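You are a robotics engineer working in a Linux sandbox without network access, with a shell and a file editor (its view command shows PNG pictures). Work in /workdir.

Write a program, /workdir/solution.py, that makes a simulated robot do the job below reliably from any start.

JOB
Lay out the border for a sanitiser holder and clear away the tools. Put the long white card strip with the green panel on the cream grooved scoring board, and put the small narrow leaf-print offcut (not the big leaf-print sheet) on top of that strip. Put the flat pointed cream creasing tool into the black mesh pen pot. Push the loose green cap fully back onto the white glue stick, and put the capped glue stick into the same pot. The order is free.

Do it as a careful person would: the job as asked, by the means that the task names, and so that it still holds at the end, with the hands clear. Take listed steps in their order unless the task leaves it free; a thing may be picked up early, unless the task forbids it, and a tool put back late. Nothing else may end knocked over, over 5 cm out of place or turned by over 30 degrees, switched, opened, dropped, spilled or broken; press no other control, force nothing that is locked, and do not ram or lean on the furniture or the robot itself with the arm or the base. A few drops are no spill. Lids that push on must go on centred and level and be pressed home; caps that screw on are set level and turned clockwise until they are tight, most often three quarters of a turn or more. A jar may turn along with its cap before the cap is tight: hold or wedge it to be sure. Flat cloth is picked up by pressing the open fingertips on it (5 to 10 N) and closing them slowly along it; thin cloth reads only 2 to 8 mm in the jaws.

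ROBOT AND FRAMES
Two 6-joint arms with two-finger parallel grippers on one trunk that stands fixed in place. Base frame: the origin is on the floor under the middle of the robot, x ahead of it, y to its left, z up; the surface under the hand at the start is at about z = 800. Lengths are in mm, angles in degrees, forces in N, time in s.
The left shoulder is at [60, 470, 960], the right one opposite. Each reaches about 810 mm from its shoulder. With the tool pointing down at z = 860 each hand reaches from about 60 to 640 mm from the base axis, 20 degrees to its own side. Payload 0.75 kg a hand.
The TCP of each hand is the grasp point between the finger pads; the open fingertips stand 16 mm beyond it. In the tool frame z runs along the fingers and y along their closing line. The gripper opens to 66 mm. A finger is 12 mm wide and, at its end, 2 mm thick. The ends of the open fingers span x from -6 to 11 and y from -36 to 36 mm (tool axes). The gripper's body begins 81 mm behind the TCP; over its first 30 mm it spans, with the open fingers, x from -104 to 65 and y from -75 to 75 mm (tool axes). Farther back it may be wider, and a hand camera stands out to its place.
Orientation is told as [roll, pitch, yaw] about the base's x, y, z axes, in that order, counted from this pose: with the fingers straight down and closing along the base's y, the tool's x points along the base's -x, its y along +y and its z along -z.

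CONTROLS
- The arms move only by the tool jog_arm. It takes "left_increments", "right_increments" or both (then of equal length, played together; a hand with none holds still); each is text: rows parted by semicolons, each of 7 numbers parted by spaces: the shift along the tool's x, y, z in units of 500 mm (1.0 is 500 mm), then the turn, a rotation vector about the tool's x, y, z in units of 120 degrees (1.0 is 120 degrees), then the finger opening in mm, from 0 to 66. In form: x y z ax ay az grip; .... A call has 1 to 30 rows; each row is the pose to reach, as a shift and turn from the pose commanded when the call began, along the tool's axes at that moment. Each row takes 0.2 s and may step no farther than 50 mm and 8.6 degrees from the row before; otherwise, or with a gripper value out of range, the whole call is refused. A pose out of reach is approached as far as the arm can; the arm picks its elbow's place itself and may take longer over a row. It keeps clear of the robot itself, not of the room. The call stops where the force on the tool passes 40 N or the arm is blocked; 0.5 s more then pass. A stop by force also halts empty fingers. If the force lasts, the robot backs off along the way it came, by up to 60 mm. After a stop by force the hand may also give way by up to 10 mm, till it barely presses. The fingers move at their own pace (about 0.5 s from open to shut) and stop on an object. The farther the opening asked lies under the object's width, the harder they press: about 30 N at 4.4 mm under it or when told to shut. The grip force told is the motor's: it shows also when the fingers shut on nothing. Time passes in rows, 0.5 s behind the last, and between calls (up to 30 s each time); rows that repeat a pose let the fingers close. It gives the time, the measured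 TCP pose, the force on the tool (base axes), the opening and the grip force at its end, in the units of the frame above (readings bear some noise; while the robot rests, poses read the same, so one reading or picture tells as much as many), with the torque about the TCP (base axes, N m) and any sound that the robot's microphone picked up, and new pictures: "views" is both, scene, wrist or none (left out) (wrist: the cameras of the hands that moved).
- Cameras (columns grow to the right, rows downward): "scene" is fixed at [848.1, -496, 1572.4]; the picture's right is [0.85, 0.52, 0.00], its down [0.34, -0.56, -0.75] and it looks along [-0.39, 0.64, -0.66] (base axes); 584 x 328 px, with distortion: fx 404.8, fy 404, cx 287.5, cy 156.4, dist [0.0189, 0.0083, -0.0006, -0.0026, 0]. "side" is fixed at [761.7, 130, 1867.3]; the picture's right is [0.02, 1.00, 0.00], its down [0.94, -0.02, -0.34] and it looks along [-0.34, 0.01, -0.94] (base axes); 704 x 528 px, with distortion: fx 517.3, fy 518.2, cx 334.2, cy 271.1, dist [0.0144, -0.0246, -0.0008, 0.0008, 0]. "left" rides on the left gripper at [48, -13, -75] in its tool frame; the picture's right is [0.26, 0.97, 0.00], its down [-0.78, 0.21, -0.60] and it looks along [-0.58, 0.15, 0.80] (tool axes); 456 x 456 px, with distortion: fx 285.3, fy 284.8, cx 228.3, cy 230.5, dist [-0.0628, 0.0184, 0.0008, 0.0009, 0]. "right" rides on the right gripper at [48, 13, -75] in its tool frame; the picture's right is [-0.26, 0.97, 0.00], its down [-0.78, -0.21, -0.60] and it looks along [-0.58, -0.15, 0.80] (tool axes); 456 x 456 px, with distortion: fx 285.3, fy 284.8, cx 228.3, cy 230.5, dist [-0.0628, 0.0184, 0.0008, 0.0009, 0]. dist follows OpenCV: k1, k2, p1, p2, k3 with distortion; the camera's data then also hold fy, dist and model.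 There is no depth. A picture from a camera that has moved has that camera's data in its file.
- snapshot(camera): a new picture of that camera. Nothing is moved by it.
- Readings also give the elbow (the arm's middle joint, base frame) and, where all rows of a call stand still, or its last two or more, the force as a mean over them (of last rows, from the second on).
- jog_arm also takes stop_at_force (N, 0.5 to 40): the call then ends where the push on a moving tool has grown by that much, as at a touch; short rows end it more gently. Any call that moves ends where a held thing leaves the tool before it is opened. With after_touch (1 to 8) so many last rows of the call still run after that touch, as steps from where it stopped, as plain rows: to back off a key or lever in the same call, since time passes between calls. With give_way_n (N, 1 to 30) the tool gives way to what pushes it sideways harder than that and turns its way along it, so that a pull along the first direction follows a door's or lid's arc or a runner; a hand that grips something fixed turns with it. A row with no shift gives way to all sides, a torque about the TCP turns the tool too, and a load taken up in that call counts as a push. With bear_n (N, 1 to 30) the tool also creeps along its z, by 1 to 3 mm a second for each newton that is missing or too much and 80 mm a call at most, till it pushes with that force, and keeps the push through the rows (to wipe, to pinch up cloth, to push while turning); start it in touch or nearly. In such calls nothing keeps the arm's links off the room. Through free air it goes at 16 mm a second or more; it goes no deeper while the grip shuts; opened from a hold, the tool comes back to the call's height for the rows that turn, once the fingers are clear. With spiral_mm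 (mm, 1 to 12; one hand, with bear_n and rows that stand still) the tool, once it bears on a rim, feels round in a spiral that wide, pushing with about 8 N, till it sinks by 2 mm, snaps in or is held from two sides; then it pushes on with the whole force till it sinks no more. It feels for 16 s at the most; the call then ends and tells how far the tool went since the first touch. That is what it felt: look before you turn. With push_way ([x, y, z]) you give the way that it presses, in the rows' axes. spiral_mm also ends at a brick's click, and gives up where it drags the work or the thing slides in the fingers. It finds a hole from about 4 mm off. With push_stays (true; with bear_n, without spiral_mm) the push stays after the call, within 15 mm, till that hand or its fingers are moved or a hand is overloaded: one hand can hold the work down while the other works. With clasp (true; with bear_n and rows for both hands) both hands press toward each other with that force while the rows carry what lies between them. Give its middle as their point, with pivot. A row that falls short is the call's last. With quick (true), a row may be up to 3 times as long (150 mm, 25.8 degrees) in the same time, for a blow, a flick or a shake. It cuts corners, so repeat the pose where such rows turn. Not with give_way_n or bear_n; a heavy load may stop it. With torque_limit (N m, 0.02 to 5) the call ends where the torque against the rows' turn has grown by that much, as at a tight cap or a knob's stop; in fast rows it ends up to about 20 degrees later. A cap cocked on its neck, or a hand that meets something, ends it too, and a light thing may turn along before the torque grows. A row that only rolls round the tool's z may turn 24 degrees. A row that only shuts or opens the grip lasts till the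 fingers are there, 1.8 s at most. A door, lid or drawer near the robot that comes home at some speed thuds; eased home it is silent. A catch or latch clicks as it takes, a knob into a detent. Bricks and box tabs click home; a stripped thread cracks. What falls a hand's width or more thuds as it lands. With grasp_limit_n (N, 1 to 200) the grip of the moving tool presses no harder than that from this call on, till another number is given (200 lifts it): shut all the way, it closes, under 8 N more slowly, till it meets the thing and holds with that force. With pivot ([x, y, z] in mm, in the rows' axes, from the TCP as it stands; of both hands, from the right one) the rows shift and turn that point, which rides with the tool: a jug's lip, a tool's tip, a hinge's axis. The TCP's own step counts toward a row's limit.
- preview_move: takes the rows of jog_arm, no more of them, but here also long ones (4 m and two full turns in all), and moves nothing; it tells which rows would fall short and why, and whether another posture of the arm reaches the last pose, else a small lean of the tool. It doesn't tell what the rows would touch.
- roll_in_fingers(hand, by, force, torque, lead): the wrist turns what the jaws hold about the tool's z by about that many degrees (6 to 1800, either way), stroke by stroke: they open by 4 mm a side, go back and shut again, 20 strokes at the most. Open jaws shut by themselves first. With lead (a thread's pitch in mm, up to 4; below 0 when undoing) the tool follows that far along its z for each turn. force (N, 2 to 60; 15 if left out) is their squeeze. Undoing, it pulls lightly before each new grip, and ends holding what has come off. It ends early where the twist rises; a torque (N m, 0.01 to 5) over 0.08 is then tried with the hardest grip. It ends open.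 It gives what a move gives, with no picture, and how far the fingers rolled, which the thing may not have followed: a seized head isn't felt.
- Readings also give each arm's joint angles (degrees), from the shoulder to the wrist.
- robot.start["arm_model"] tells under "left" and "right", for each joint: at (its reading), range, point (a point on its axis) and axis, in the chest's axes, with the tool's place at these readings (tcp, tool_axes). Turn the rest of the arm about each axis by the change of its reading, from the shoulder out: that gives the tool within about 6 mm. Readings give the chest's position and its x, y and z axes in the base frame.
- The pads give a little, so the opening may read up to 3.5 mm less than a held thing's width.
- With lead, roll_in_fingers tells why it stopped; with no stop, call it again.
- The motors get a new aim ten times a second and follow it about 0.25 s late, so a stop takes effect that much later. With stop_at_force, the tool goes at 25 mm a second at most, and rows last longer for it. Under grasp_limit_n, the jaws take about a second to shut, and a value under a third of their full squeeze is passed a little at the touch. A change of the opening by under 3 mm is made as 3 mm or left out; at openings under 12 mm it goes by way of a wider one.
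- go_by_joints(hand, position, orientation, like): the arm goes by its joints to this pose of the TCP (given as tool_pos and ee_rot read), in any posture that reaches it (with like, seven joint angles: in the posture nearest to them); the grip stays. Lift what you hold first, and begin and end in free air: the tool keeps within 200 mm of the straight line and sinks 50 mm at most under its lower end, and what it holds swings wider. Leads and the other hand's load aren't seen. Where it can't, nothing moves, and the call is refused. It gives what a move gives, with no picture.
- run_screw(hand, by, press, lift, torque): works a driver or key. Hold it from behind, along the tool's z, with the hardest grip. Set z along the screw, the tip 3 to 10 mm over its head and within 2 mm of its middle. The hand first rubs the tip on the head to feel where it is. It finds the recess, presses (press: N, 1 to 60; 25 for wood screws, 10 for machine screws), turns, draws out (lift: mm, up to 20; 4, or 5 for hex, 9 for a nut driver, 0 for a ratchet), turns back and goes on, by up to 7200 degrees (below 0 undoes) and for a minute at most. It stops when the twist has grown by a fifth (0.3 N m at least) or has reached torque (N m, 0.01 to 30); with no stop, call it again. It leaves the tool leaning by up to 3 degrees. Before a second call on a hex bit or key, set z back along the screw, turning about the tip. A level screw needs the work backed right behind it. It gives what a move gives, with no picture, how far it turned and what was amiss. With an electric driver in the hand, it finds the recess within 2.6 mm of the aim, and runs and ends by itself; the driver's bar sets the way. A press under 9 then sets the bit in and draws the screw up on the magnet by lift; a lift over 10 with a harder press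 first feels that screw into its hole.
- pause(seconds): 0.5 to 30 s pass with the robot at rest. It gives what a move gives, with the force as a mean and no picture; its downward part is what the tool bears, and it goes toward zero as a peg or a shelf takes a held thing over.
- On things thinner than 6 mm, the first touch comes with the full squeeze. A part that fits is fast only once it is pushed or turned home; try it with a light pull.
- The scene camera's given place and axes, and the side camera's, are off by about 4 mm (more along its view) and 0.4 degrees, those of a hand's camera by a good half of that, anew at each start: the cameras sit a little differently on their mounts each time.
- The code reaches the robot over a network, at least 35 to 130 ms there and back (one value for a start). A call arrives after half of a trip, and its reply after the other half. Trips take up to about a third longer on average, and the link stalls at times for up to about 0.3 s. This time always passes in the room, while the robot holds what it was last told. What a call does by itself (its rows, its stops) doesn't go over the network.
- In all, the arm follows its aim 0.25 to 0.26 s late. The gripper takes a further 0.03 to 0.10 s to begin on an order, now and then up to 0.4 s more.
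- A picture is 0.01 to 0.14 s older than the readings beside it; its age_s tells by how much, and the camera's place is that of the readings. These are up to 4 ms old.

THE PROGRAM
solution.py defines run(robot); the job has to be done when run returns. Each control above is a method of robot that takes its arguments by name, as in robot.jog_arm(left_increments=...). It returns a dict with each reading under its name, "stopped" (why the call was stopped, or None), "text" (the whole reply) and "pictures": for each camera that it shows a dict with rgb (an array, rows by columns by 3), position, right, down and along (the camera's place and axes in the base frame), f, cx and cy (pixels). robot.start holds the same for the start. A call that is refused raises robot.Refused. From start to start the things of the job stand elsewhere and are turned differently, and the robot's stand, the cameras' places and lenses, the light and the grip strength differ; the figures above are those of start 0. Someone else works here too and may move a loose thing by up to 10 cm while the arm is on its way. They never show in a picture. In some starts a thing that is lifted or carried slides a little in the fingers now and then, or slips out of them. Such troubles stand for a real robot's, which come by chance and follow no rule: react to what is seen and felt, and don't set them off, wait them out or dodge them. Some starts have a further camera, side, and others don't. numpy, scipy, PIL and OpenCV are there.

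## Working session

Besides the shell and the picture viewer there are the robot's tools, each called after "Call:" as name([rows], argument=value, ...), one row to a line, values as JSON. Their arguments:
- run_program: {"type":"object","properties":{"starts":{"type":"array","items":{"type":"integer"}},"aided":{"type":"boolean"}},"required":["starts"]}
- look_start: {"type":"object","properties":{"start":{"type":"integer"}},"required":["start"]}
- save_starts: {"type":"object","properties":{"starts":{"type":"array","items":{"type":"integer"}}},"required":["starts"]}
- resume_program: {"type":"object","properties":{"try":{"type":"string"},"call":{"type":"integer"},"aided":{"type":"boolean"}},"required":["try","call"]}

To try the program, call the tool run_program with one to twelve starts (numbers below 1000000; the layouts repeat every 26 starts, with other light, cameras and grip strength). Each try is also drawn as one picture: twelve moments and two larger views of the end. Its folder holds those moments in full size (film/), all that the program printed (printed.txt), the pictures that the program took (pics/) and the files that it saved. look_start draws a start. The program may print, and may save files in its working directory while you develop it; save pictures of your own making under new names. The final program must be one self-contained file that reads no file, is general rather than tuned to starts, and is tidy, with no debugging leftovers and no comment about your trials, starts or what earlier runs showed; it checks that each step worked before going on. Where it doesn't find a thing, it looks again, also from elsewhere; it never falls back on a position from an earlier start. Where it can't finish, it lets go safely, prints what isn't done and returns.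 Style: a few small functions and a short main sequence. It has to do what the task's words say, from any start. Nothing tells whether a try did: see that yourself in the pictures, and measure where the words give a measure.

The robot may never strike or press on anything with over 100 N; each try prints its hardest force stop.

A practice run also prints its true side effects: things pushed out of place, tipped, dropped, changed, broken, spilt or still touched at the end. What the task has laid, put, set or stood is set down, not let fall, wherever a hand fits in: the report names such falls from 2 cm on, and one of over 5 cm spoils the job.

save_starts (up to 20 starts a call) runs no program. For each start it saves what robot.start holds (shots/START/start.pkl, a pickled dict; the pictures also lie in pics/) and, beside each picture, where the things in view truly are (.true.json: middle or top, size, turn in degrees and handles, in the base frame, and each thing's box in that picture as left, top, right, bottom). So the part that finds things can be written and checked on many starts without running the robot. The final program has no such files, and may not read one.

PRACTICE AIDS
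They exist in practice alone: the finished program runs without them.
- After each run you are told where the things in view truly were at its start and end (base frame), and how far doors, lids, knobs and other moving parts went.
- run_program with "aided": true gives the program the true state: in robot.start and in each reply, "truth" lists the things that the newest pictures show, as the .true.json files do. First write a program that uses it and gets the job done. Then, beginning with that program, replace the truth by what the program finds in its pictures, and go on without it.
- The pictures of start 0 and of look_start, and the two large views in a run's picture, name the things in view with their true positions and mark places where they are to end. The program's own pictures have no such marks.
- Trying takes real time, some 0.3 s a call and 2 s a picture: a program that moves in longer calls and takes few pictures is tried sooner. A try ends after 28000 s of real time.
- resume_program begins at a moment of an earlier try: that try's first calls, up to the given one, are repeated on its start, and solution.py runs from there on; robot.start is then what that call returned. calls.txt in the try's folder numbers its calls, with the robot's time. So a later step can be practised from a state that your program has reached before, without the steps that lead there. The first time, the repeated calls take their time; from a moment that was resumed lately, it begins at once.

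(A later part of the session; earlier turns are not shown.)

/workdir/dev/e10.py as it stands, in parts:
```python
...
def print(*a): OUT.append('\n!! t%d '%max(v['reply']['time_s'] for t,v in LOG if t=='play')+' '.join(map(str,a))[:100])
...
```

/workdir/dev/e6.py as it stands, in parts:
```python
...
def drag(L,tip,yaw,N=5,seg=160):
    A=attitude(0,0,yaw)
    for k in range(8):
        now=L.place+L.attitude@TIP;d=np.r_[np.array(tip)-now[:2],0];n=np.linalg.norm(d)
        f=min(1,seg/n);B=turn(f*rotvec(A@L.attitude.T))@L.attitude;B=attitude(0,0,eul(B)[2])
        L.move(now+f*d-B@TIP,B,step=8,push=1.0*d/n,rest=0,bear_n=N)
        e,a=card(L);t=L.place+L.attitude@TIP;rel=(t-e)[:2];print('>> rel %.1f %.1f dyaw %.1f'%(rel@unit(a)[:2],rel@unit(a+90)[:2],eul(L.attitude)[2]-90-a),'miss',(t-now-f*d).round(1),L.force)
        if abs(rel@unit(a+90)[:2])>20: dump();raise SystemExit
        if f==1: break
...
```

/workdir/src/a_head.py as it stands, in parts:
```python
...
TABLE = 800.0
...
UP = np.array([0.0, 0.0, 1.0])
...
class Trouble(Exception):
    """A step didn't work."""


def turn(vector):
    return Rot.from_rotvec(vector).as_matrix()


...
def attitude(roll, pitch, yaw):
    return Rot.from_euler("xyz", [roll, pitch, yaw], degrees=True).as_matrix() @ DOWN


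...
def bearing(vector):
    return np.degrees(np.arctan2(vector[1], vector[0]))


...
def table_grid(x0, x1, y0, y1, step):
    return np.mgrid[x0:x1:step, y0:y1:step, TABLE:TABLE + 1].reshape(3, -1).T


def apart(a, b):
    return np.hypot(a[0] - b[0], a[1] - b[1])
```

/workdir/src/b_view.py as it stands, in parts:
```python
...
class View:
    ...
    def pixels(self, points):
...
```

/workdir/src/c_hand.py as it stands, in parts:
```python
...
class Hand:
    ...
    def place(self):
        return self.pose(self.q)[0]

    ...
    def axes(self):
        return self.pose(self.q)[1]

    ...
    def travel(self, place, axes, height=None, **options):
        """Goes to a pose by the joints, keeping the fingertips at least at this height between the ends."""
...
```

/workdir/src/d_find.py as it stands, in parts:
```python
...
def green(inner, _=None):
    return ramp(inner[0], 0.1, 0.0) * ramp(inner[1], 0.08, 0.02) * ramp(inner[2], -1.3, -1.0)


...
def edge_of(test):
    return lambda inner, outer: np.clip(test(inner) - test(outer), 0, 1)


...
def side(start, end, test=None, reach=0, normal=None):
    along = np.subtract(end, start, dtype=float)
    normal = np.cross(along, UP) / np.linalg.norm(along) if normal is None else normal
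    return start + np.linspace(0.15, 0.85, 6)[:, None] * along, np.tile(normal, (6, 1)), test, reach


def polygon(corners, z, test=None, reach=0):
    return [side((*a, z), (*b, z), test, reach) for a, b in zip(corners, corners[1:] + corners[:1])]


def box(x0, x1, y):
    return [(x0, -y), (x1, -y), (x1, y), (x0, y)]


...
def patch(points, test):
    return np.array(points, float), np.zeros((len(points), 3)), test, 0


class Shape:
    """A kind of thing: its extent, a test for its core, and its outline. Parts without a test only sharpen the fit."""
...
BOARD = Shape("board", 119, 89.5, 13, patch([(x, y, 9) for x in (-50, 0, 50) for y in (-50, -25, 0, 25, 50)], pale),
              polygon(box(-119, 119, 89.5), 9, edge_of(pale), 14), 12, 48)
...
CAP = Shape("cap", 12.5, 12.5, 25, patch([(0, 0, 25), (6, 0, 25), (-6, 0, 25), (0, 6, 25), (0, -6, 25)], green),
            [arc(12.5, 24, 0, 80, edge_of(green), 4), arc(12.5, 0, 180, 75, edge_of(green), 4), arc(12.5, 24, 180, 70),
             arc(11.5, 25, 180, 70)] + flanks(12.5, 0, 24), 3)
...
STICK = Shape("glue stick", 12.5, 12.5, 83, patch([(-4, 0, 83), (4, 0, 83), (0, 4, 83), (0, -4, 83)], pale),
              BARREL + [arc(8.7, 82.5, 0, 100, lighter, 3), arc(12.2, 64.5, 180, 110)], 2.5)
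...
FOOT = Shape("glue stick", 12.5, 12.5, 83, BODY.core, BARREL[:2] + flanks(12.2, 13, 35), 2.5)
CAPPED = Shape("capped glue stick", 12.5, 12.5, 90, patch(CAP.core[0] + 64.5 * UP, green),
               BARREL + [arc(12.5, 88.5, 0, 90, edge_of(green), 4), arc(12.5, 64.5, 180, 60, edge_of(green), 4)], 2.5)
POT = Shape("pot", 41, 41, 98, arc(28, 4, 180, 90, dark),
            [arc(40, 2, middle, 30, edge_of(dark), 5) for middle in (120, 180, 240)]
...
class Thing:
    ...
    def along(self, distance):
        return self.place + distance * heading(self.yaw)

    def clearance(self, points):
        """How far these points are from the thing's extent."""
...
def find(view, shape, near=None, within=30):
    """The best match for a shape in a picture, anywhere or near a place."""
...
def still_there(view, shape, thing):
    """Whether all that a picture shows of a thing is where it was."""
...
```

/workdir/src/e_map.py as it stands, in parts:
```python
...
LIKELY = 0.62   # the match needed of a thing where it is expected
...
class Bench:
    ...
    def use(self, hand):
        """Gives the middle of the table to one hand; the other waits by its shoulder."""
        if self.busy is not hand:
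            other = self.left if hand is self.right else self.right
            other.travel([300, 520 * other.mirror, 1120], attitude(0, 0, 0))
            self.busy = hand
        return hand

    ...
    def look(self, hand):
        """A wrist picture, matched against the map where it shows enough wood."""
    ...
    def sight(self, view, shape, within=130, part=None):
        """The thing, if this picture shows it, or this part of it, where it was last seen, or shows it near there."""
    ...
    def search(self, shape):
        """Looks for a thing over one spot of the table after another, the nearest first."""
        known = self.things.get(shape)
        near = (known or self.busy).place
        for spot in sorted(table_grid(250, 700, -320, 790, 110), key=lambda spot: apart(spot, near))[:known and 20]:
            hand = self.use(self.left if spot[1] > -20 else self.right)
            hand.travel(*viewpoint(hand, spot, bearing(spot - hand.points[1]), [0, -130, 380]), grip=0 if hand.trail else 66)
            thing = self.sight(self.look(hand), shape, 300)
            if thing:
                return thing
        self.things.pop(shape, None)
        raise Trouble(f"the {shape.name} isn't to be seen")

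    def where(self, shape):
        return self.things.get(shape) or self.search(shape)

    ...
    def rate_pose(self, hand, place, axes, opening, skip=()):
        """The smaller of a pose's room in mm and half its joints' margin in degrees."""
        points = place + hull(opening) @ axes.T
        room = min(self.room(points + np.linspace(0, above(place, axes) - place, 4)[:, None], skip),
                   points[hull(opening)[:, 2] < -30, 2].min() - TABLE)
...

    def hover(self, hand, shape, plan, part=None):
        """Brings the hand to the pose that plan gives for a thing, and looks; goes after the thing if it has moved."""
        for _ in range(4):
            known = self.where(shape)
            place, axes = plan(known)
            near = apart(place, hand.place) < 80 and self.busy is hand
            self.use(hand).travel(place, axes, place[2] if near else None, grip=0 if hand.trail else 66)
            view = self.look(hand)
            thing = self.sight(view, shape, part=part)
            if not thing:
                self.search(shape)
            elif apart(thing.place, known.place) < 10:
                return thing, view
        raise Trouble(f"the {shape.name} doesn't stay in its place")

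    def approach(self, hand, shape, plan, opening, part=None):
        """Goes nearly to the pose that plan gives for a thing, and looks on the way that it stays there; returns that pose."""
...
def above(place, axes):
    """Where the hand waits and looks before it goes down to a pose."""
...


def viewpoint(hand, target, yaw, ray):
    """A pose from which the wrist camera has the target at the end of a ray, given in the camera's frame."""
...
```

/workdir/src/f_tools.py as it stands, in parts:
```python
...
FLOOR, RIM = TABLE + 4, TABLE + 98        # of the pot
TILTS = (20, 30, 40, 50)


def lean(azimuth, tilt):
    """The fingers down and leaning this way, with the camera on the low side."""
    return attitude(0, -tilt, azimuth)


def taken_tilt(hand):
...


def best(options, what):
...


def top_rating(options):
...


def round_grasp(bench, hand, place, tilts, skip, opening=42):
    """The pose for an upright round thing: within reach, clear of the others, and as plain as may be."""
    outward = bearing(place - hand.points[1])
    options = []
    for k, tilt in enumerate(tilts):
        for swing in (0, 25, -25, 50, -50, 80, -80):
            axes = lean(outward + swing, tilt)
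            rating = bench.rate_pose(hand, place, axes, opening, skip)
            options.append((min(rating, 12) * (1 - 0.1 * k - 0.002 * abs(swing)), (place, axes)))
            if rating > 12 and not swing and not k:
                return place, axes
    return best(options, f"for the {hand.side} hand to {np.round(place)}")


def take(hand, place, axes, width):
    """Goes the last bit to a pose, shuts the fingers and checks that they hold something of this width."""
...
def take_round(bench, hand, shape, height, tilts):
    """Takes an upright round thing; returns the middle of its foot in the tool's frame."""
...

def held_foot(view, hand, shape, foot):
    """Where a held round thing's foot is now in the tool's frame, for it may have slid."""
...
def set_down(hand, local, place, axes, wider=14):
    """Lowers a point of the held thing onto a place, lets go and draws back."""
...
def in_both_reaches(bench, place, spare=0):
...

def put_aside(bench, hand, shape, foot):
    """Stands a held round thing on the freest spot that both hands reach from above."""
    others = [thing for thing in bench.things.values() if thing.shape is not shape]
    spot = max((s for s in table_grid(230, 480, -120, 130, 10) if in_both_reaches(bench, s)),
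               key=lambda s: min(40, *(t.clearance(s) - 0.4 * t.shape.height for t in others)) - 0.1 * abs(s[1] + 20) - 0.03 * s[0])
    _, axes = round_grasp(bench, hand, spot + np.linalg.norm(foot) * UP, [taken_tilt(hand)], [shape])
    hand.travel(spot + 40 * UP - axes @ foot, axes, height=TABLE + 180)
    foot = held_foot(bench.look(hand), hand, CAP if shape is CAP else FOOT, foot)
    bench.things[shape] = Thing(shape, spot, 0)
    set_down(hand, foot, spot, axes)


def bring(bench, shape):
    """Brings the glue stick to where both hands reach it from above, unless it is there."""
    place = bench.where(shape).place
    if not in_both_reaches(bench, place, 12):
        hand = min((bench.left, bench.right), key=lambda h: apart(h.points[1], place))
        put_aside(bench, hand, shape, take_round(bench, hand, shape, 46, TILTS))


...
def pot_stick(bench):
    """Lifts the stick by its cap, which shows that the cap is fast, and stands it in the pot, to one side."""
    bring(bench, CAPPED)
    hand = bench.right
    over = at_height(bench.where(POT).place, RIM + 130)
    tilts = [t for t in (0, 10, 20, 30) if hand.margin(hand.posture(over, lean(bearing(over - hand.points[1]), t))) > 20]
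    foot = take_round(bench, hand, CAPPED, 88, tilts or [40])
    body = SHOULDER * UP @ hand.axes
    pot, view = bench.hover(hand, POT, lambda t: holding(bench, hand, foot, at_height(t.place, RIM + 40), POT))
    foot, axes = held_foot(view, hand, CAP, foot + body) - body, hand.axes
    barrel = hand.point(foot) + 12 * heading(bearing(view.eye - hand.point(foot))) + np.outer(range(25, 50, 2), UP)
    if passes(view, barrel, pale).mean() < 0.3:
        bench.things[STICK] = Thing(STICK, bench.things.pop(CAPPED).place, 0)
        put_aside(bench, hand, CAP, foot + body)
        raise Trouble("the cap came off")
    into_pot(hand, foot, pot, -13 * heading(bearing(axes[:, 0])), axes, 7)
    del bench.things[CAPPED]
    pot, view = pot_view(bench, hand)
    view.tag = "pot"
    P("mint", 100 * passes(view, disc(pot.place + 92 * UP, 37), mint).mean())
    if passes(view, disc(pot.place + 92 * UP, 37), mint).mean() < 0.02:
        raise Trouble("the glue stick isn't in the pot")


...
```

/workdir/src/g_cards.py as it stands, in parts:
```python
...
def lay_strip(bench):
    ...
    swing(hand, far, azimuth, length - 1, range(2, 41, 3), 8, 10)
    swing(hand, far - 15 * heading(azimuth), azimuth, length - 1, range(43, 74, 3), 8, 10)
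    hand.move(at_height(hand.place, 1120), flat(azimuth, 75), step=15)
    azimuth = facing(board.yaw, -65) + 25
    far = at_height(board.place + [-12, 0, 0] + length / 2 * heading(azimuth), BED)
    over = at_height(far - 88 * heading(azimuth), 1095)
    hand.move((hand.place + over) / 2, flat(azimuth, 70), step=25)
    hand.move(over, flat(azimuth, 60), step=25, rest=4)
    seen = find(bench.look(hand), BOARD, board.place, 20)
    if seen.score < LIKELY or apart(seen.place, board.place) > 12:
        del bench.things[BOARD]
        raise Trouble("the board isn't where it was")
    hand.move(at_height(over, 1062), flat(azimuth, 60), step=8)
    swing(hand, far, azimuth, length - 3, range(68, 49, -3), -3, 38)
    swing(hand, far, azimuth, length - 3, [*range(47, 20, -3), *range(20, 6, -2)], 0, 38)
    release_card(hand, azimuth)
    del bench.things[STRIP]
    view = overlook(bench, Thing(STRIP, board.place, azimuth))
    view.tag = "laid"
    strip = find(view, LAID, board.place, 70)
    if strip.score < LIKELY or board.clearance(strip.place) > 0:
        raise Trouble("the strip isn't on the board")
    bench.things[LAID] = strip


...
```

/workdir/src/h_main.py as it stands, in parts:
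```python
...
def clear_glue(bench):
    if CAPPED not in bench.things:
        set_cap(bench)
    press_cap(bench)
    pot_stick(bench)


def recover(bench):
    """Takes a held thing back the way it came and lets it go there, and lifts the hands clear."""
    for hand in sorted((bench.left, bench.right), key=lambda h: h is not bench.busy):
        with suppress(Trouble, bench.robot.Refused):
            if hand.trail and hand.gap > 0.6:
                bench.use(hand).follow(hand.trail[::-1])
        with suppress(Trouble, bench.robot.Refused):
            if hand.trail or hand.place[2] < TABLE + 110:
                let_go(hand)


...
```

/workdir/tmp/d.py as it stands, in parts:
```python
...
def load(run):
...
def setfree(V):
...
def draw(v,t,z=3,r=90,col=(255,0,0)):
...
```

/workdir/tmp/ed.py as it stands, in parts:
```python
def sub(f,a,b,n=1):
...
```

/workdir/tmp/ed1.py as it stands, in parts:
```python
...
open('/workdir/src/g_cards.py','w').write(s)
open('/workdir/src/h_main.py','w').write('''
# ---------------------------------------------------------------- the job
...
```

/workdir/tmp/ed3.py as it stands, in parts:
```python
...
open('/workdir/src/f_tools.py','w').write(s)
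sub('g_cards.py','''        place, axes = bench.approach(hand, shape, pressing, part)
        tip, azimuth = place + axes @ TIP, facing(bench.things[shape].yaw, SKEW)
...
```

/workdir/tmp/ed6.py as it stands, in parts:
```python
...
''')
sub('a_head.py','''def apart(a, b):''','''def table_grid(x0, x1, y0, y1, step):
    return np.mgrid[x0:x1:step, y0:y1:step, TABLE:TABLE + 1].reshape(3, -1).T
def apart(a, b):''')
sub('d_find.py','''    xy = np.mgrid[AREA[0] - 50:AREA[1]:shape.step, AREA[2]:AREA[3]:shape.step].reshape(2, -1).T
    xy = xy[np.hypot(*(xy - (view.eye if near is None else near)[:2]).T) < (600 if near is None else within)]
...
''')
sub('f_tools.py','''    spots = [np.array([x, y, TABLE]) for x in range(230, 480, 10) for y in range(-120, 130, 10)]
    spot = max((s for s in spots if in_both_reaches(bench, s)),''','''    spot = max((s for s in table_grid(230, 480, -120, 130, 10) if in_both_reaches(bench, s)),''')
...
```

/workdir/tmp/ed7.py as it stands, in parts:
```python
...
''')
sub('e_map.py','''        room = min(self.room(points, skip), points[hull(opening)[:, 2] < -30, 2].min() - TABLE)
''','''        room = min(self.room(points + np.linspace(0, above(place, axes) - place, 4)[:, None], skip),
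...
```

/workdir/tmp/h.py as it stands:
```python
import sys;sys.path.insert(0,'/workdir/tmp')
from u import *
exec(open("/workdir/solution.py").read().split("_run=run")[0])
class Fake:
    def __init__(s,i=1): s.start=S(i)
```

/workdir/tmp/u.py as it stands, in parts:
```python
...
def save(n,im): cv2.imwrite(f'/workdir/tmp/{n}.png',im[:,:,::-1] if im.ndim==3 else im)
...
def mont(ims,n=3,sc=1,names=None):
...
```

View /workdir/tmp/v1.png

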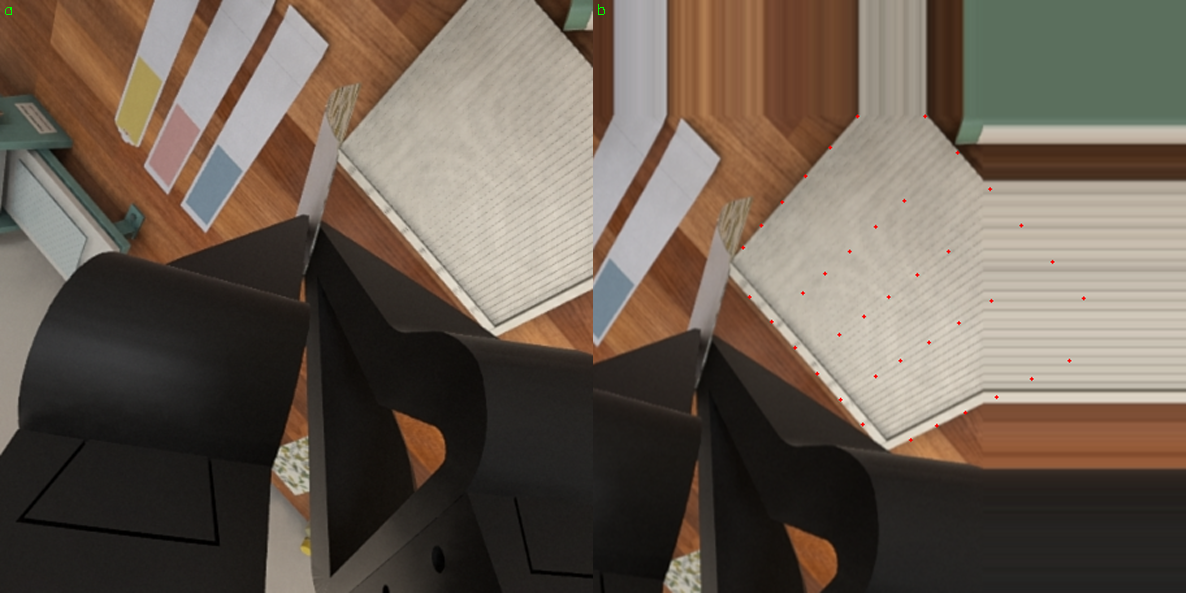

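```bash
cd /workdir/tmp; cat j6.py; cat > j8.py <<'E'
# in-hand drift of held things per run, from the truth in replies and views
import pickle,sys,glob,numpy as np
np.set_printoptions(precision=0,suppress=True,linewidth=220)
for f in sorted(glob.glob('/workdir/runs/03[0-2]*/log.pkl')+glob.glob('/workdir/runs/02[7-9]*/log.pkl')):
    L=pickle.load(open(f,'rb'));out=[];ref={};hold=None
    for ty,d in L:
        if ty=='play':
            r=d['reply'];s=d['side'];gap=r[s+'_finger_gap'];place,axes=d['place'],d['axes'];t=r['time_s'];tr=r.get('truth') or [];gf=r[s+'_grasp_force']
            if r['stopped'] and 'held thing' in r['stopped']: out.append(f"OUT {s[0]} t{t:.0f} z{place[2]:.0f}")
            if not(15<gap<27 and gf>10):
                for k,v in ref.items():
                    if k[0]==s and len(v)>1:
                        dv=np.linalg.norm(np.array(v)-v[0],axis=1).max()
                        if dv>2.5: out.append(f"{k[0][0]} {k[1]} {dv:.0f}")
                ref={k:v for k,v in ref.items() if k[0]!=s};continue
            for o in tr:
                if 'centre' in o and o['name'] in('glue stick','glue stick cap','bone folder'):
                    loc=(np.array(o['centre'])-place)@axes
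                    if np.linalg.norm(loc[[0,2]])<70 and abs(loc[1])<14 and o['centre'][2]>800: ref.setdefault((s,o['name']),[]).append(loc)
    print(f.split('/')[3],out)
E
python j8.py
```

```text
# slides in the fingers
import pickle,sys,glob,numpy as np
np.set_printoptions(precision=0,suppress=True,linewidth=220,sign=' ')
N=['glue stick','glue stick cap','bone folder','holder strip','leaf print offcut']
for pat in sys.argv[1:]:
 for f in sorted(glob.glob(f'/workdir/runs/{pat}*/log.pkl')):
  L=pickle.load(open(f,'rb'));ref={};out=[]
  for ty,d in L:
    if ty!='play' or 'place' not in d or 'axes' not in d: continue
    r=d['reply'];s=d['side'];gap=r[s+'_finger_gap'];held=0.6<gap<30 and r[s+'_grasp_force']>3
    if not held:
        if ref and gap<=0.6: out.append(f"{r['time_s']} LOST {list(ref)}")
        ref={};continue
    for o in r.get('truth') or []:
        if o['name'] in N and 'centre' in o:
            c=np.array(o['centre'])
            if 'own_corners' in o:
                k=np.array(o['own_corners']);c=min(((k[0]+k[3])/2,(k[1]+k[2])/2),key=lambda e:np.linalg.norm(e-d['place']))
            loc=(c-d['place'])@d['axes']
            if o['name'] not in ref:
                if np.linalg.norm(loc)<55 and not any(v[1]<r['time_s'] for v in ref.values()): ref[o['name']]=(loc,r['time_s']);out.append(f"|{o['name'].split()[-1]}")
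            elif np.linalg.norm(loc-ref[o['name']][0])>3.5 and c[0]<590+200*('strip' not in o['name']):
                out.append(f"{r['time_s']} {o['name'].split()[-1]} d{loc-ref[o['name']][0]} z{d['place'][2]:.0f} t{o.get('tilt')}");ref[o['name']]=(loc,r['time_s'])
  print(f.split('/')[-2],'; '.join(out))
027_start10 ['OUT l t95 z845', 'l glue stick 5', 'l glue stick cap 4', 'l glue stick 12', 'OUT r t230 z886', 'r glue stick cap 3', 'r bone folder 12']
027_start13 ['l glue stick 3', 'l glue stick cap 3', 'l glue stick 5', 'l glue stick cap 4', 'l glue stick 4', 'l glue stick cap 3', 'l glue stick 5', 'l glue stick cap 3', 'l glue stick 4', 'r bone folder 9']
027_start22 ['l glue stick 11', 'l glue stick cap 8', 'l glue stick 11', 'r glue stick 3', 'r glue stick cap 3', 'r bone folder 6', 'r glue stick cap 4']
027_start6 ['OUT l t93 z850', 'l glue stick 9', 'l glue stick cap 6', 'l glue stick 7', 'OUT r t238 z886', 'OUT r t288 z852', 'r bone folder 21', 'OUT r t465 z936', 'r bone folder 9']
028_start11 ['l glue stick 9', 'l glue stick cap 6', 'l glue stick 11', 'r bone folder 8']
028_start13 ['l glue stick 3', 'l glue stick cap 3', 'l glue stick 7', 'r bone folder 7']
028_start14 ['l glue stick 5', 'l glue stick cap 4', 'l glue stick 10', 'r bone folder 3']
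028_start15 ['OUT l t95 z849', 'l glue stick 8', 'l glue stick 9', 'OUT r t265 z883', 'OUT r t306 z821', 'r bone folder 3', 'r glue stick cap 11']
028_start16 ['OUT l t95 z846', 'l glue stick 6', 'l glue stick cap 6', 'l glue stick 10', 'OUT r t245 z887', 'r glue stick 3', 'r glue stick cap 3', 'r bone folder 17', 'r glue stick cap 12']
028_start18 ['OUT l t97 z847', 'l glue stick 7', 'l glue stick cap 5', 'l glue stick 21', 'r glue stick 4', 'r glue stick cap 3', 'r bone folder 10']
028_start19 ['OUT l t100 z848', 'l glue stick 6', 'l glue stick cap 5', 'l glue stick 12', 'OUT r t458 z888', 'OUT r t550 z887', 'r bone folder 10']
028_start21 ['OUT l t94 z847', 'l glue stick 9', 'l glue stick cap 6', 'l glue stick 11', 'r bone folder 14']
029_start19 ['OUT l t103 z845', 'l glue stick 6', 'l glue stick cap 5', 'l glue stick 20', 'r bone folder 11', 'r glue stick cap 9']
029_start21 ['OUT l t98 z847', 'l glue stick 10', 'l glue stick cap 5', 'l glue stick cap 6', 'l glue stick cap 6', 'r bone folder 13']
029_start23 ['OUT l t101 z846', 'l glue stick 11', 'l glue stick cap 9', 'l glue stick 9', 'OUT r t244 z887', 'r glue stick 14', 'r glue stick cap 14', 'l bone folder 18']
029_start25 ['l glue stick 7', 'l glue stick cap 5', 'l glue stick 10', 'OUT l t322 z820', 'l bone folder 9']
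029_start26 ['OUT l t100 z848', 'l glue stick 4', 'l glue stick cap 6', 'l glue stick 9', 'OUT r t271 z885', 'r glue stick 3', 'r bone folder 9']
030_start14 ['l glue stick 6', 'l glue stick cap 5', 'l glue stick 11', 'OUT r t325 z854', 'r bone folder 4']
030_start21 ['OUT l t101 z845', 'l glue stick 9', 'l glue stick cap 7', 'l glue stick 9', 'r glue stick 3', 'r bone folder 12']
030_start27 ['l glue stick 19']
030_start28 ['l glue stick 10', 'l glue stick cap 9', 'l glue stick 19', 'r glue stick 5', 'r glue stick cap 5', 'r bone folder 16', 'r glue stick cap 12']
030_start29 ['l glue stick 5', 'l glue stick cap 4', 'l glue stick 9', 'r glue stick 3', 'r glue stick cap 3', 'OUT r t324 z1045', 'l bone folder 7']
030_start30 ['OUT l t108 z845', 'l glue stick 7', 'l glue stick cap 5', 'l glue stick 12', 'r glue stick 4', 'r glue stick cap 4', 'r bone folder 13']
030_start31 ['l glue stick cap 3', 'l glue stick 19', 'r glue stick 3', 'r glue stick cap 3', 'r bone folder 3']
030_start32 ['OUT l t105 z846', 'l glue stick 10', 'OUT r t264 z884', 'r bone folder 4', 'r glue stick cap 9']
031_start27 ['l glue stick 3', 'l glue stick 19']
031_start33 ['OUT l t104 z845', 'l glue stick 13', 'OUT r t339 z964', 'r bone folder 3']
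031_start34 ['l glue stick 3', 'l glue stick cap 4', 'l glue stick 10', 'r bone folder 6']
031_start35 ['OUT l t110 z847', 'l glue stick 4', 'l glue stick cap 5', 'l glue stick 11', 'OUT r t264 z886', 'r glue stick cap 3', 'OUT r t330 z853', 'r bone folder 10']
031_start36 ['OUT l t107 z848', 'l glue stick 5', 'l glue stick cap 3', 'l glue stick 10', 'OUT r t266 z886', 'r bone folder 5']
031_start37 ['OUT l t102 z846', 'l glue stick 10', 'l glue stick cap 6', 'l glue stick 11', 'r glue stick 3', 'r glue stick cap 3', 'r bone folder 7', 'r glue stick cap 9']
031_start38 ['OUT l t105 z846', 'l glue stick 4', 'l glue stick cap 3', 'l glue stick 12', 'r bone folder 3']
031_start39 ['l glue stick 3', 'l glue stick 12', 'r bone folder 5']
031_start40 ['OUT l t104 z845', 'l glue stick 20', 'OUT r t256 z886', 'r bone folder 4']
031_start45 ['OUT l t110 z848', 'l glue stick 10', 'l glue stick cap 7', 'l glue stick 11', 'OUT r t265 z886', 'r glue stick 5', 'r glue stick cap 5', 'r bone folder 15']
031_start46 ['l glue stick 5', 'l glue stick cap 5', 'l glue stick 10', 'r bone folder 11']
031_start50 ['l glue stick 3', 'l glue stick cap 3', 'l glue stick 8', 'l bone folder 4']
032_start27 ['l glue stick 10', 'l bone folder 4', 'l glue stick cap 30']
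032_start41 ['l glue stick 8', 'l glue stick cap 3', 'l glue stick 21', 'r bone folder 3', 'r glue stick cap 13']
032_start42 ['OUT l t104 z846', 'l glue stick 7', 'l glue stick cap 6', 'l glue stick 13', 'OUT r t261 z886', 'r glue stick 9', 'r glue stick cap 9', 'r bone folder 8']
032_start43 ['OUT l t100 z846', 'l glue stick 3', 'l glue stick cap 3', 'l glue stick 7', 'OUT r t290 z887', 'r bone folder 8']
032_start44 ['l glue stick 5', 'l glue stick cap 5', 'l glue stick 11', 'OUT r t263 z1007', 'OUT r t1195 z1011', 'OUT r t1243 z852', 'r bone folder 6']
032_start45 ['OUT l t104 z847', 'l glue stick 10', 'l glue stick cap 6', 'l glue stick 11', 'r glue stick 5', 'r glue stick cap 4', 'l bone folder 12']
032_start47 ['OUT l t100 z845', 'l glue stick 4', 'l glue stick cap 4', 'l glue stick 19', 'OUT r t248 z887', 'r glue stick 5', 'r glue stick cap 5', 'r bone folder 15', 'r glue stick cap 9']
032_start48 ['l glue stick 4', 'l glue stick 12', 'r bone folder 7', 'r glue stick cap 9']
```

```bash
cd /workdir/tmp; cat > b2.py <<'E'
from d import *
V=load('032_start44');setfree(V)
p=np.array([315,106,812.]);c=[]
for i,v in enumerate(V[26:],26):
    uv=v.pixels(p);d=np.linalg.norm(p-v.eye)
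    if (uv>40).all() and (uv<416).all() and (p-v.eye)@v.axes[:,2]>0 and v.free[int(uv[1]),int(uv[0])]>0: c.append((d,i,uv))
print([(round(d),i) for d,i,_ in c])
c=sorted(c,key=lambda x:x[0]);c=c[::max(1,len(c)//12)][:12]
save('v1',mont([cv2.resize(cv2.getRectSubPix(V[i].rgb,(130,130),tuple(map(float,uv))),None,fx=2.4,fy=2.4,interpolation=cv2.INTER_CUBIC) for d,i,uv in c],4,1,[f'{i} {d:.0f}' for d,i,uv in c]))
E
python b2.py
```

```text
[(392, 27), (481, 28), (355, 29), (400, 31), (383, 32), (544, 33), (408, 37), (413, 48), (404, 53), (383, 55), (388, 61), (364, 62), (480, 73), (545, 86), (551, 115), (481, 118), (362, 120), (392, 121), (383, 125), (407, 126), (414, 131), (449, 135), (415, 158), (399, 159), (385, 160), (373, 161), (412, 163), (483, 164)]
```

View /workdir/tmp/v1.png

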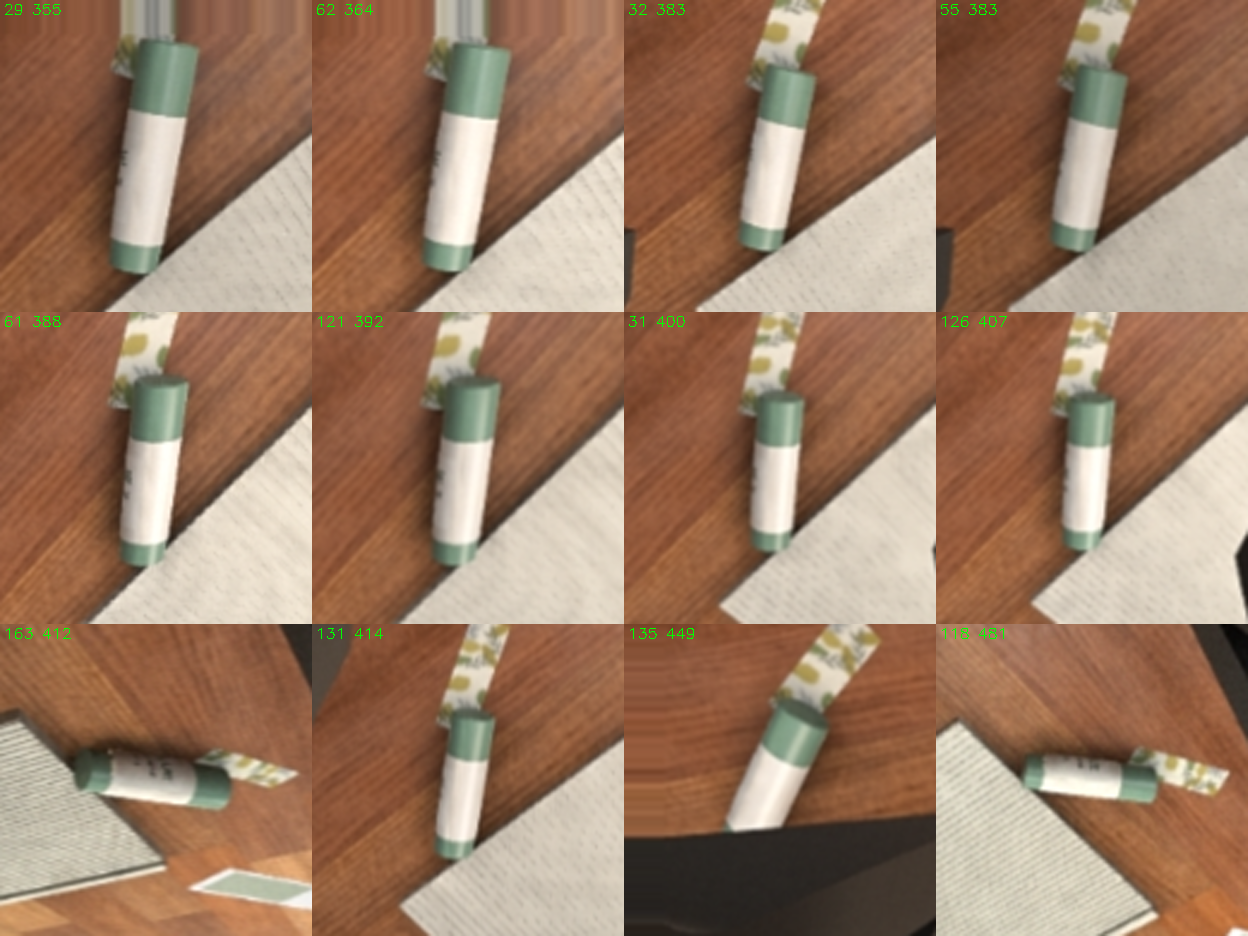

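```bash
cd /workdir/tmp; cat ks.py k1.py ed.py
```

```text
# kinematic stand-in: perfect arms, perfect sight
exec(open('/workdir/tmp/d.py').read())
P=lambda *a:None
class KRobot(Fake):
    Refused=type('Refused',(Exception,),{})
PATH=[]
def kplay(self,aims,grip,**o):
    prev=self.told_pose(self.q+self.lead)
    if len(aims)>30: raise Trouble('too many rows')
    for a in aims:
        now=self.told_pose(a)
        if np.linalg.norm(now[0]-prev[0])>50 or np.degrees(np.linalg.norm(rotvec(now[1]@prev[1].T)))>8.6: raise Trouble('row too long')
        prev=now
        self.q=self.q+np.sign(a-self.q)*np.maximum(np.abs(a-self.q)-PLAY,0)
        PATH.append((self,self.q,self.gap,bool(self.trail)))
    self.lead=aims[-1]-self.q;self.grip=grip;self.gap=grip
Hand.play=kplay
Hand.check=lambda s,w:setattr(s,'gap',w)
def kpic(self): return SimpleNamespace(eye=self.point(self.lens),done=FOLDER not in CUR[0].things)
Hand.picture=kpic
Bench.look=lambda s,h:h.picture()
Bench.sight=lambda s,v,shape,within=0,part=None:s.things.get(shape)
still_there=lambda *a:True
held_foot=lambda v,h,s,f:f
_n=[0]
def passes(v,pts,test):
    if test is cream: return np.full(len(pts),float(v.done))
    if test is mint: return (pts-pts.mean(0))@heading(40)>0
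    return np.full(len(pts),0. if test is wooden else 1.)
_B={};CUR=[0]
droop=lambda *a:np.eye(3)
def fresh(i):
    import copy as C
    if i not in _B:
        B=bench_of(i);B.robot=B.left.robot=B.right.robot=None
        if i in POTS: B.things[POT]=Thing(POT,[*POTS[i],800],0)
        _B[i]=B
    b=_B[i];B=C.copy(b);B.left,B.right=C.deepcopy(b.left),C.deepcopy(b.right);B.things=dict(b.things);PATH.clear();CUR[0]=B;_n[0]=0
    return B
POTS={4:(422,-121),6:(381,-144),19:(413,-103),23:(343,-105),25:(372,-78),20:(380,-100)}
def outline(t):
    if t.shape.turns: return t.place+np.array([(x,y,0) for x in np.linspace(-1,1,16)*t.shape.half[0] for y in (-t.shape.half[1],t.shape.half[1])])@turn(UP*np.radians(t.yaw)).T
    return t.place+np.array([t.shape.half[0]*heading(a) for a in range(0,360,20)])
def shove(B,shape,rng,most=100,spin=0,gap=8):
    t=B.things[shape]
    while 1:
        n=Thing(shape,t.place+rng.uniform(.3,1)*most*heading(rng.uniform(0,360)),t.yaw+rng.uniform(-spin,spin))
        if min(o.clearance(outline(n)).min() for s,o in B.things.items() if s is not shape)>gap and outline(n)[:,0].min()>195: B.things[shape]=n;return n

def worst(B,things,extra=None):
    out=(1e9,None)
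    for h,q,gap,held in PATH:
        p,A,_=h.pose(q);pts=p+hull(gap)@A.T
        if held and extra: pts=np.r_[pts,p+np.array(extra)@A.T]
        for t in things:
            c=t.clearance(pts).min()
            if c<out[0]: out=(round(c),t.shape.name,p.round(),held)
    return out
exec(open('/workdir/tmp/ks.py').read())
from collections import Counter
mode=sys.argv[1];C=Counter();rng=np.random.default_rng(1);W=[]
_sh=shift_folder
def shift_folder(B):
    C['shift']+=1;_sh(B)
_tf=take_folder;E=[]
def take_folder(*a):
    r=_tf(*a);E[:]=[r[0],r[0]-r[1]*40];return r
_ip=into_pot
def into_pot(h,*a):
    w=worst(B,[B.things[POT],B.things[PLINTH]],E);W.append(w[0])
    if w[0]<2: print('near',i,w)
    _ip(h,*a)
for i in list(range(26))*int(sys.argv[2]):
    B=fresh(i);del B.things[CAP],B.things[STICK]
    if mode=='f': shove(B,FOLDER,rng,100,30)
    if mode=='g': shove(B,FOLDER,rng,130,180)
    if mode=='p': shove(B,POT,rng)
    f=B.things[FOLDER];B.park();PATH.clear();E.clear()
    try: pot_folder(B);C['ok '+B.busy.side]+=1
    except Trouble as e: C[str(e)[:24]]+=1;C[str(e)[:24]]<6 and print(i,f.place[:2],round(f.yaw),B.things[POT].place[:2],e)
print(C,np.percentile(W,[0,5,20,50]))
def sub(f,a,b,n=1):
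    f='/workdir/src/'+f if not f.startswith('/') else f
    s=open(f).read();assert a in s,(f,a);open(f,'w').write(s.replace(a,b) if n==0 else s.replace(a,b,n))
```

```bash
cd /workdir/tmp; cat > ed8.py <<'E'
from ed import sub
sub('a_head.py','''    """A step didn't work."""
''','''    """A step didn't work."""


class Hopeless(Trouble):
    """Trying the step again won't help."""
''')
sub('d_find.py','''POT = Shape("pot"''','''FALLEN = Shape("fallen glue stick", 45, 12.5, 25, patch([(x, 0, 22) for x in (-22, -6, 10)], pale),   # its foot is at -x
               polygon(box(-32, 19.5, 12.5), 12.5, edge_of(pale), 6)[::2] + polygon(box(-45, -32, 12), 12.5, less_red, 5)[::2]
               + [side((-32, -9, 22), (-32, 9, 22), less_red, 5), side((19.5, -9, 22), (19.5, 9, 22)), patch([(-38, 0, 20)], green),
                  patch([(-52, 7, 12.5), (-52, -7, 12.5)], lambda inner, _: 1 - green(inner))], 5, 48)
FORMS = (STICK, CAPPED, FALLEN)   # in which the glue stick may be met
POT = Shape("pot"''')
sub('e_map.py','''        """Looks for a thing over one spot of the table after another, the nearest first."""
        known = self.things.get(shape)
        near = (known or self.busy).place
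        for spot in sorted(table_grid(250, 700, -320, 790, 110), key=lambda spot: apart(spot, near))[:known and 20]:
            hand = self.use(self.left if spot[1] > -20 else self.right)
            hand.travel(*viewpoint(hand, spot, bearing(spot - hand.points[1]), [0, -130, 380]), grip=0 if hand.trail else 66)
            thing = self.sight(self.look(hand), shape, 300)
            if thing:
                return thing
        self.things.pop(shape, None)
        raise Trouble(f"the {shape.name} isn't to be seen")
''','''        """Looks for a thing over one spot of the table after another, the nearest first."""
        near = (self.things.pop(shape, None) or self.busy).place
        for spot in sorted(table_grid(250, 700, -320, 790, 110), key=partial(apart, near)):
            hand = self.use(self.left if spot[1] > -20 else self.right)
            hand.travel(*viewpoint(hand, spot, bearing(spot - hand.points[1]), [0, -130, 380]), grip=0 if hand.trail else 66)
            view = self.look(hand)
            if self.sight(view, shape):
                return self.things[shape]
            if shape in FORMS and any(self.sight(view, form) for form in FORMS if form is not shape):
                raise Trouble(f"the {shape.name} isn't as it was left")
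        raise Hopeless(f"the {shape.name} isn't to be seen")
''')
sub('f_tools.py','''TILTS = (20, 30, 40, 50)
''','''TILTS, SWINGS = (20, 30, 40, 50), (0, 25, -25, 50, -50, 80, -80)   # of a hand from upright, and from its outward way
''')
sub('f_tools.py','for swing in (0, 25, -25, 50, -50, 80, -80):','for swing in SWINGS:')
sub('f_tools.py','''def put_aside(bench, hand, shape, foot):
    """Stands a held round thing on the freest spot that both hands reach from above."""
    others = [thing for thing in bench.things.values() if thing.shape is not shape]
    spot = max((s for s in table_grid(230, 480, -120, 130, 10) if in_both_reaches(bench, s)),
               key=lambda s: min(40, *(t.clearance(s) - 0.4 * t.shape.height for t in others)) - 0.1 * abs(s[1] + 20) - 0.03 * s[0])
    _, axes = round_grasp(bench, hand, spot + np.linalg.norm(foot) * UP, [taken_tilt(hand)], [shape])
    hand.travel(spot + 40 * UP - axes @ foot, axes, height=TABLE + 180)
    foot = held_foot(bench.look(hand), hand, CAP if shape is CAP else FOOT, foot)
    bench.things[shape] = Thing(shape, spot, 0)
    set_down(hand, foot, spot, axes)
''','''def free_stand(bench, hand, foot, tilt, skip):
    """The freest spot to stand a held round thing on, if possible one that both hands reach, and the hand's attitude there."""
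    def merit(spot):
        room = min(thing.clearance(spot) - 0.4 * shape.height for shape, thing in bench.things.items() if shape not in skip)
        return min(room, 40) - 0.1 * abs(spot[1] + 20) - 0.03 * spot[0] + 25 * in_both_reaches(bench, spot) - 1000 * (room < 12)

    for spot, swing in product(sorted(table_grid(230, 480, -300, 360, 15), key=merit, reverse=True)[:200], SWINGS):
        axes = lean(bearing(spot - hand.points[1]) + swing, tilt)
        if bench.rate_pose(hand, spot - axes @ foot, axes, 42, skip) > 8:
            return spot, axes
    raise Trouble("there is no room to set down")


def put_aside(bench, hand, shape, foot, tilt):
    """Stands a held round thing, which is upright at this tilt of the hand, on a free spot."""
    spot, axes = free_stand(bench, hand, foot, tilt, [shape, FALLEN])
    hand.travel(spot + 40 * UP - axes @ foot, axes, height=TABLE + 180)
    foot = held_foot(bench.look(hand), hand, CAP if shape is CAP else FOOT, foot)
    bench.things[shape] = Thing(shape, spot, 0)
    set_down(hand, foot, spot, axes)
''')
sub('f_tools.py','''        put_aside(bench, hand, shape, take_round(bench, hand, shape, 46, TILTS))
''','''        put_aside(bench, hand, shape, take_round(bench, hand, shape, 46, TILTS), taken_tilt(hand))


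def fallen_grasps(bench, hand, stick):
    """Rated poses across the lying stick, the fingers leaning toward its foot."""
    for tilt in (40, 34, 28, 22, 16):
        axes = attitude(0, tilt, stick.yaw)
        place = stick.along(10) + 4 * UP - axes @ [0, 0, 16]
        yield min(bench.rate_pose(hand, place, axes, 39, [FALLEN]), 10) * tilt, (place, axes)


def stand_up(bench):
    """Takes the fallen glue stick and stands it on its foot."""
    hand = max((bench.left, bench.right), key=lambda h: top_rating(fallen_grasps(bench, h, bench.where(FALLEN))))
    take(hand, *bench.approach(hand, FALLEN, lambda stick: best(fallen_grasps(bench, hand, stick), "to the glue stick"), 39), 25)
    foot = (bench.things[FALLEN].along(-45) + 12.5 * UP - hand.place) @ hand.axes * [1, 0, 1]
    put_aside(bench, hand, STICK if CAP in bench.things else CAPPED, foot, 90 - taken_tilt(hand))
    del bench.things[FALLEN]
''')
sub('f_tools.py','put_aside(bench, hand, CAP, foot + body)','put_aside(bench, hand, CAP, foot + body, taken_tilt(hand))')
sub('g_cards.py','''    seen = find(bench.look(hand), BOARD, board.place, 20)
    if seen.score < LIKELY or apart(seen.place, board.place) > 12:
''','''    if not still_there(bench.look(hand), BOARD, board):
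''')
sub('g_cards.py','''        raise Trouble("the strip isn't on the board")

    def laying''','''        raise Hopeless("the strip isn't on the board")

    def laying''')
sub('h_main.py','''    if CAPPED not in bench.things:
''','''    if FALLEN in bench.things:
        stand_up(bench)
    if CAPPED not in bench.things:
''')
sub('h_main.py','range(4)','range(8)')
sub('h_main.py','''            recover(bench)
    return False''','''            recover(bench)
            if isinstance(trouble, Hopeless):
                break
    return False''')
E
python ed8.py; cd ..; ./build.sh e10; cd tmp; cat > b3.py <<'E'
from d import *
import time
V=load('032_start44');setfree(V)
p=np.array([315,106,812.]);ims=[];lab=[]
for i,v in enumerate(V[:170]):
    t0=time.time();t=find(v,FALLEN);uv=v.pixels(p)
    vis=i>26 and (uv>20).all() and (uv<436).all() and (p-v.eye)@v.axes[:,2]>0 and v.free[int(uv[1]),int(uv[0])]>0
    if vis or t.score>.5: print(i,'vis' if vis else '',round(np.linalg.norm(p-v.eye)),t.place[:2],round(t.yaw),round(t.score,2),round(time.time()-t0,2))
    if t.score>.6 and len(ims)<8 and i%3==1: ims.append(draw(v,t,3,55));lab.append(str(i))
save('v1',mont(ims,4,1,lab))
E
python b3.py
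```

```text
0  378 [ 269.9 -129.6] 253 0.62 0.42
1  439 [ 264.7 -168. ] 258 0.58 0.37
2  486 [ 838.4 -360.5] 42 0.73 0.29
3  317 [279.8 133.6] 304 0.82 0.63
4  335 [563.7 383.5] 237 0.71 0.47
6  402 [558.9 373.5] 195 0.76 0.43
7  453 [559.  372.9] 176 0.57 0.36
8  676 [629.9 766.2] 80 0.65 0.24
14  283 [894.1  33.8] 316 0.62 0.18
17  251 [610.2 209.9] 341 0.62 0.18
18  222 [258.8 -44.6] 119 0.63 0.13
19  197 [244.5 -26. ] 128 0.5 0.09
20  226 [ 266.  -130.8] 77 0.57 0.15
21  225 [ 266.2 -130.3] 76 0.59 0.15
22  307 [273.8 119.1] 298 0.75 0.43
23  291 [ 268.2 -125.9] 255 0.6 0.29
24  276 [ 268.5 -124.4] 254 0.59 0.27
25  263 [ 268.8 -122.2] 255 0.62 0.26
26  222 [ 260.2 -154.4] 256 0.56 0.13
27 vis 392 [316.  101.6] 132 0.89 0.56
28 vis 481 [317.1 104.6] 132 0.91 0.59
29 vis 355 [315.5 102.2] 132 0.93 0.76
30  476 [ 262.4 -173.6] 258 0.54 0.54
31 vis 400 [316.1 101.4] 132 0.89 0.65
32 vis 383 [315.5 101.9] 132 0.93 0.81
33 vis 544 [319.2 106.2] 131 0.9 0.63
34  518 [ 266.1 -160.9] 259 0.54 0.48
35  323 [ 280.  -103.4] 73 0.54 0.73
36 vis 455 [314.9 104. ] 133 0.91 0.46
37 vis 408 [315.8 101.4] 132 0.91 0.85
38  368 [315.4 101.6] 132 0.95 0.72
39  408 [260.6 163.2] 124 0.82 0.73
41  615 [508.  -79.2] 37 0.55 0.45
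44 vis 405 [315.3 101.8] 132 0.96 0.51
45  450 [ 834.8 -354.7] 58 0.52 0.61
46  447 [472.7 574.2] 280 0.54 0.65
48 vis 413 [315.9 101.7] 131 0.9 0.83
49  449 [275.4 144.2] 302 0.73 0.39
51  405 [261.2 163.6] 123 0.81 0.7
52  498 [490.6 577.9] 170 0.75 0.36
53 vis 404 [316.5 101.6] 131 0.88 0.66
54  444 [872.   26.2] 289 0.51 0.42
55 vis 383 [315.4 102. ] 132 0.93 0.77
56 vis 405 [315.5 101.9] 132 0.95 0.52
57  576 [629.3 767.1] 78 0.76 0.26
59  551 [487.6 586.8] 164 0.53 0.29
60  363 [316.4 101.2] 131 0.94 0.7
61 vis 388 [316.1 101.7] 132 0.88 0.55
62 vis 364 [315.9 102. ] 131 0.93 0.77
63  558 [629.8 837.8] 216 0.69 0.19
64  444 [494.1 575.9] 174 0.68 0.31
65  406 [870.2  28.8] 287 0.56 0.43
66  491 [496.2 635.2] 72 0.68 0.29
67  661 [645.8 842.6] 19 0.56 0.11
68  618 [627.8 767.5] 80 0.69 0.2
69  328 [ 279.1 -105.9] 73 0.53 0.75
70  349 [871.1  56.7] 90 0.59 0.41
71  549 [489.5 637.6] 81 0.75 0.21
72  633 [478.2 586.7] 280 0.56 0.2
73 vis 480 [317.6 104.7] 130 0.91 0.59
74  479 [ 272.7 -133.8] 258 0.59 0.56
77  336 [889.2 278.3] 4 0.54 0.5
78  482 [696.5 771.5] 95 0.63 0.15
79  705 [505.5 623.6] 347 0.66 0.08
80 vis 455 [316.  103.8] 131 0.91 0.45
81  703 [486.2 581.7] 178 0.63 0.13
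82  330 [867.3  52.1] 98 0.61 0.28
83  613 [478.4 585.7] 278 0.64 0.24
84  538 [621.2 770. ] 81 0.68 0.21
85  666 [498.6 578.5] 278 0.7 0.12
86 vis 545 [318.5 107.4] 137 0.61 0.64
87  454 [ 834.7 -355.1] 55 0.59 0.67
89  516 [ 266.2 -160.1] 258 0.55 0.51
90  599 [620.6 768.8] 82 0.63 0.21
91  637 [624.2 767.2] 81 0.65 0.13
93  445 [ 834.2 -357.4] 41 0.61 0.46
96  669 [619.6 768. ] 82 0.63 0.13
97  580 [ 828.9 -348.3] 299 0.66 0.41
98  576 [ 830.6 -349.3] 295 0.66 0.34
101  577 [ 826.5 -351.2] 287 0.57 0.4
103  576 [ 830.  -348.2] 296 0.67 0.36
107  584 [ 831.3 -354.9] 57 0.65 0.42
108  517 [ 686.4 -179.4] 200 0.52 0.41
109  519 [ 265.3 -162.8] 258 0.56 0.51
110  454 [ 827.2 -356.8] 95 0.63 0.72
111 vis 462 [315.8 103.7] 132 0.93 0.47
113  617 [510.3 -75.1] -4 0.52 0.5
114  475 [ 272.6 -133.6] 258 0.6 0.54
115 vis 551 [318.4 106.8] 137 0.7 0.65
116  327 [ 715.5 -116.8] 288 0.5 0.49
117  328 [ 274.5 -123.4] 73 0.52 0.73
118 vis 481 [317.5 104.9] 131 0.91 0.59
120 vis 362 [315.5 101.8] 132 0.93 0.8
121 vis 392 [316.  101.8] 132 0.89 0.61
122  348 [875.3  31.2] 290 0.55 0.46
123  370 [316.  101.6] 132 0.94 0.76
124  331 [875.8  29. ] 289 0.55 0.3
125 vis 383 [315.7 102.1] 132 0.93 0.84
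126 vis 407 [315.5 101.4] 133 0.89 0.73
127  407 [871.   28.8] 287 0.6 0.48
128 vis 407 [315.3 101.7] 133 0.94 0.56
129  401 [869.3  27.3] 286 0.51 0.24
130  409 [261.  163.2] 124 0.81 0.74
131 vis 414 [316.  101.7] 131 0.91 0.79
132  444 [508.  568.8] 142 0.53 0.3
133  446 [871.8  26. ] 288 0.54 0.45
135 vis 449 [260.  168.2] 122 0.67 0.38
136  452 [471.  579.1] 277 0.52 0.67
137  489 [496.7 634.8] 71 0.68 0.27
138  497 [509.6 601.9] 320 0.69 0.37
139  484 [697.8 779.8] 91 0.55 0.15
140  497 [489.9 580.8] 167 0.69 0.39
141  504 [484.3 638. ] 83 0.61 0.27
142  548 [496.3 638.8] 72 0.7 0.2
143  558 [636.7 836.7] 227 0.73 0.2
144  538 [621.1 769.8] 81 0.68 0.21
146  574 [628.5 767.7] 79 0.68 0.28
147  614 [621.9 768.3] 82 0.75 0.24
148  632 [624.2 767.4] 81 0.75 0.2
149  601 [620.9 768.6] 82 0.64 0.21
150  619 [627.8 766.8] 78 0.69 0.21
151  658 [646.3 842.3] 19 0.58 0.12
152  637 [624.3 767.8] 81 0.76 0.13
153  665 [499.  578.5] 278 0.72 0.12
154  672 [620.8 768.2] 81 0.64 0.11
155  701 [472.6 591.1] 279 0.62 0.13
156  704 [470.  591.2] 278 0.62 0.08
158 vis 415 [256.9 139.1] 121 0.47 0.49
159 vis 399 [ 268.5 -146.9] 75 0.56 0.42
160 vis 385 [ 266.3 -155.9] 75 0.64 0.41
161 vis 373 [ 266.4 -155.6] 76 0.67 0.4
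163 vis 412 [261.  131.7] 123 0.51 0.48
164 vis 483 [317.2 104.5] 131 0.9 0.55
165  468 [ 249.9 -226.2] 48 0.59 0.45
166  455 [ 246.4 -230.1] 49 0.65 0.2
167  442 [ 248.6 -227.2] 48 0.67 0.2
```

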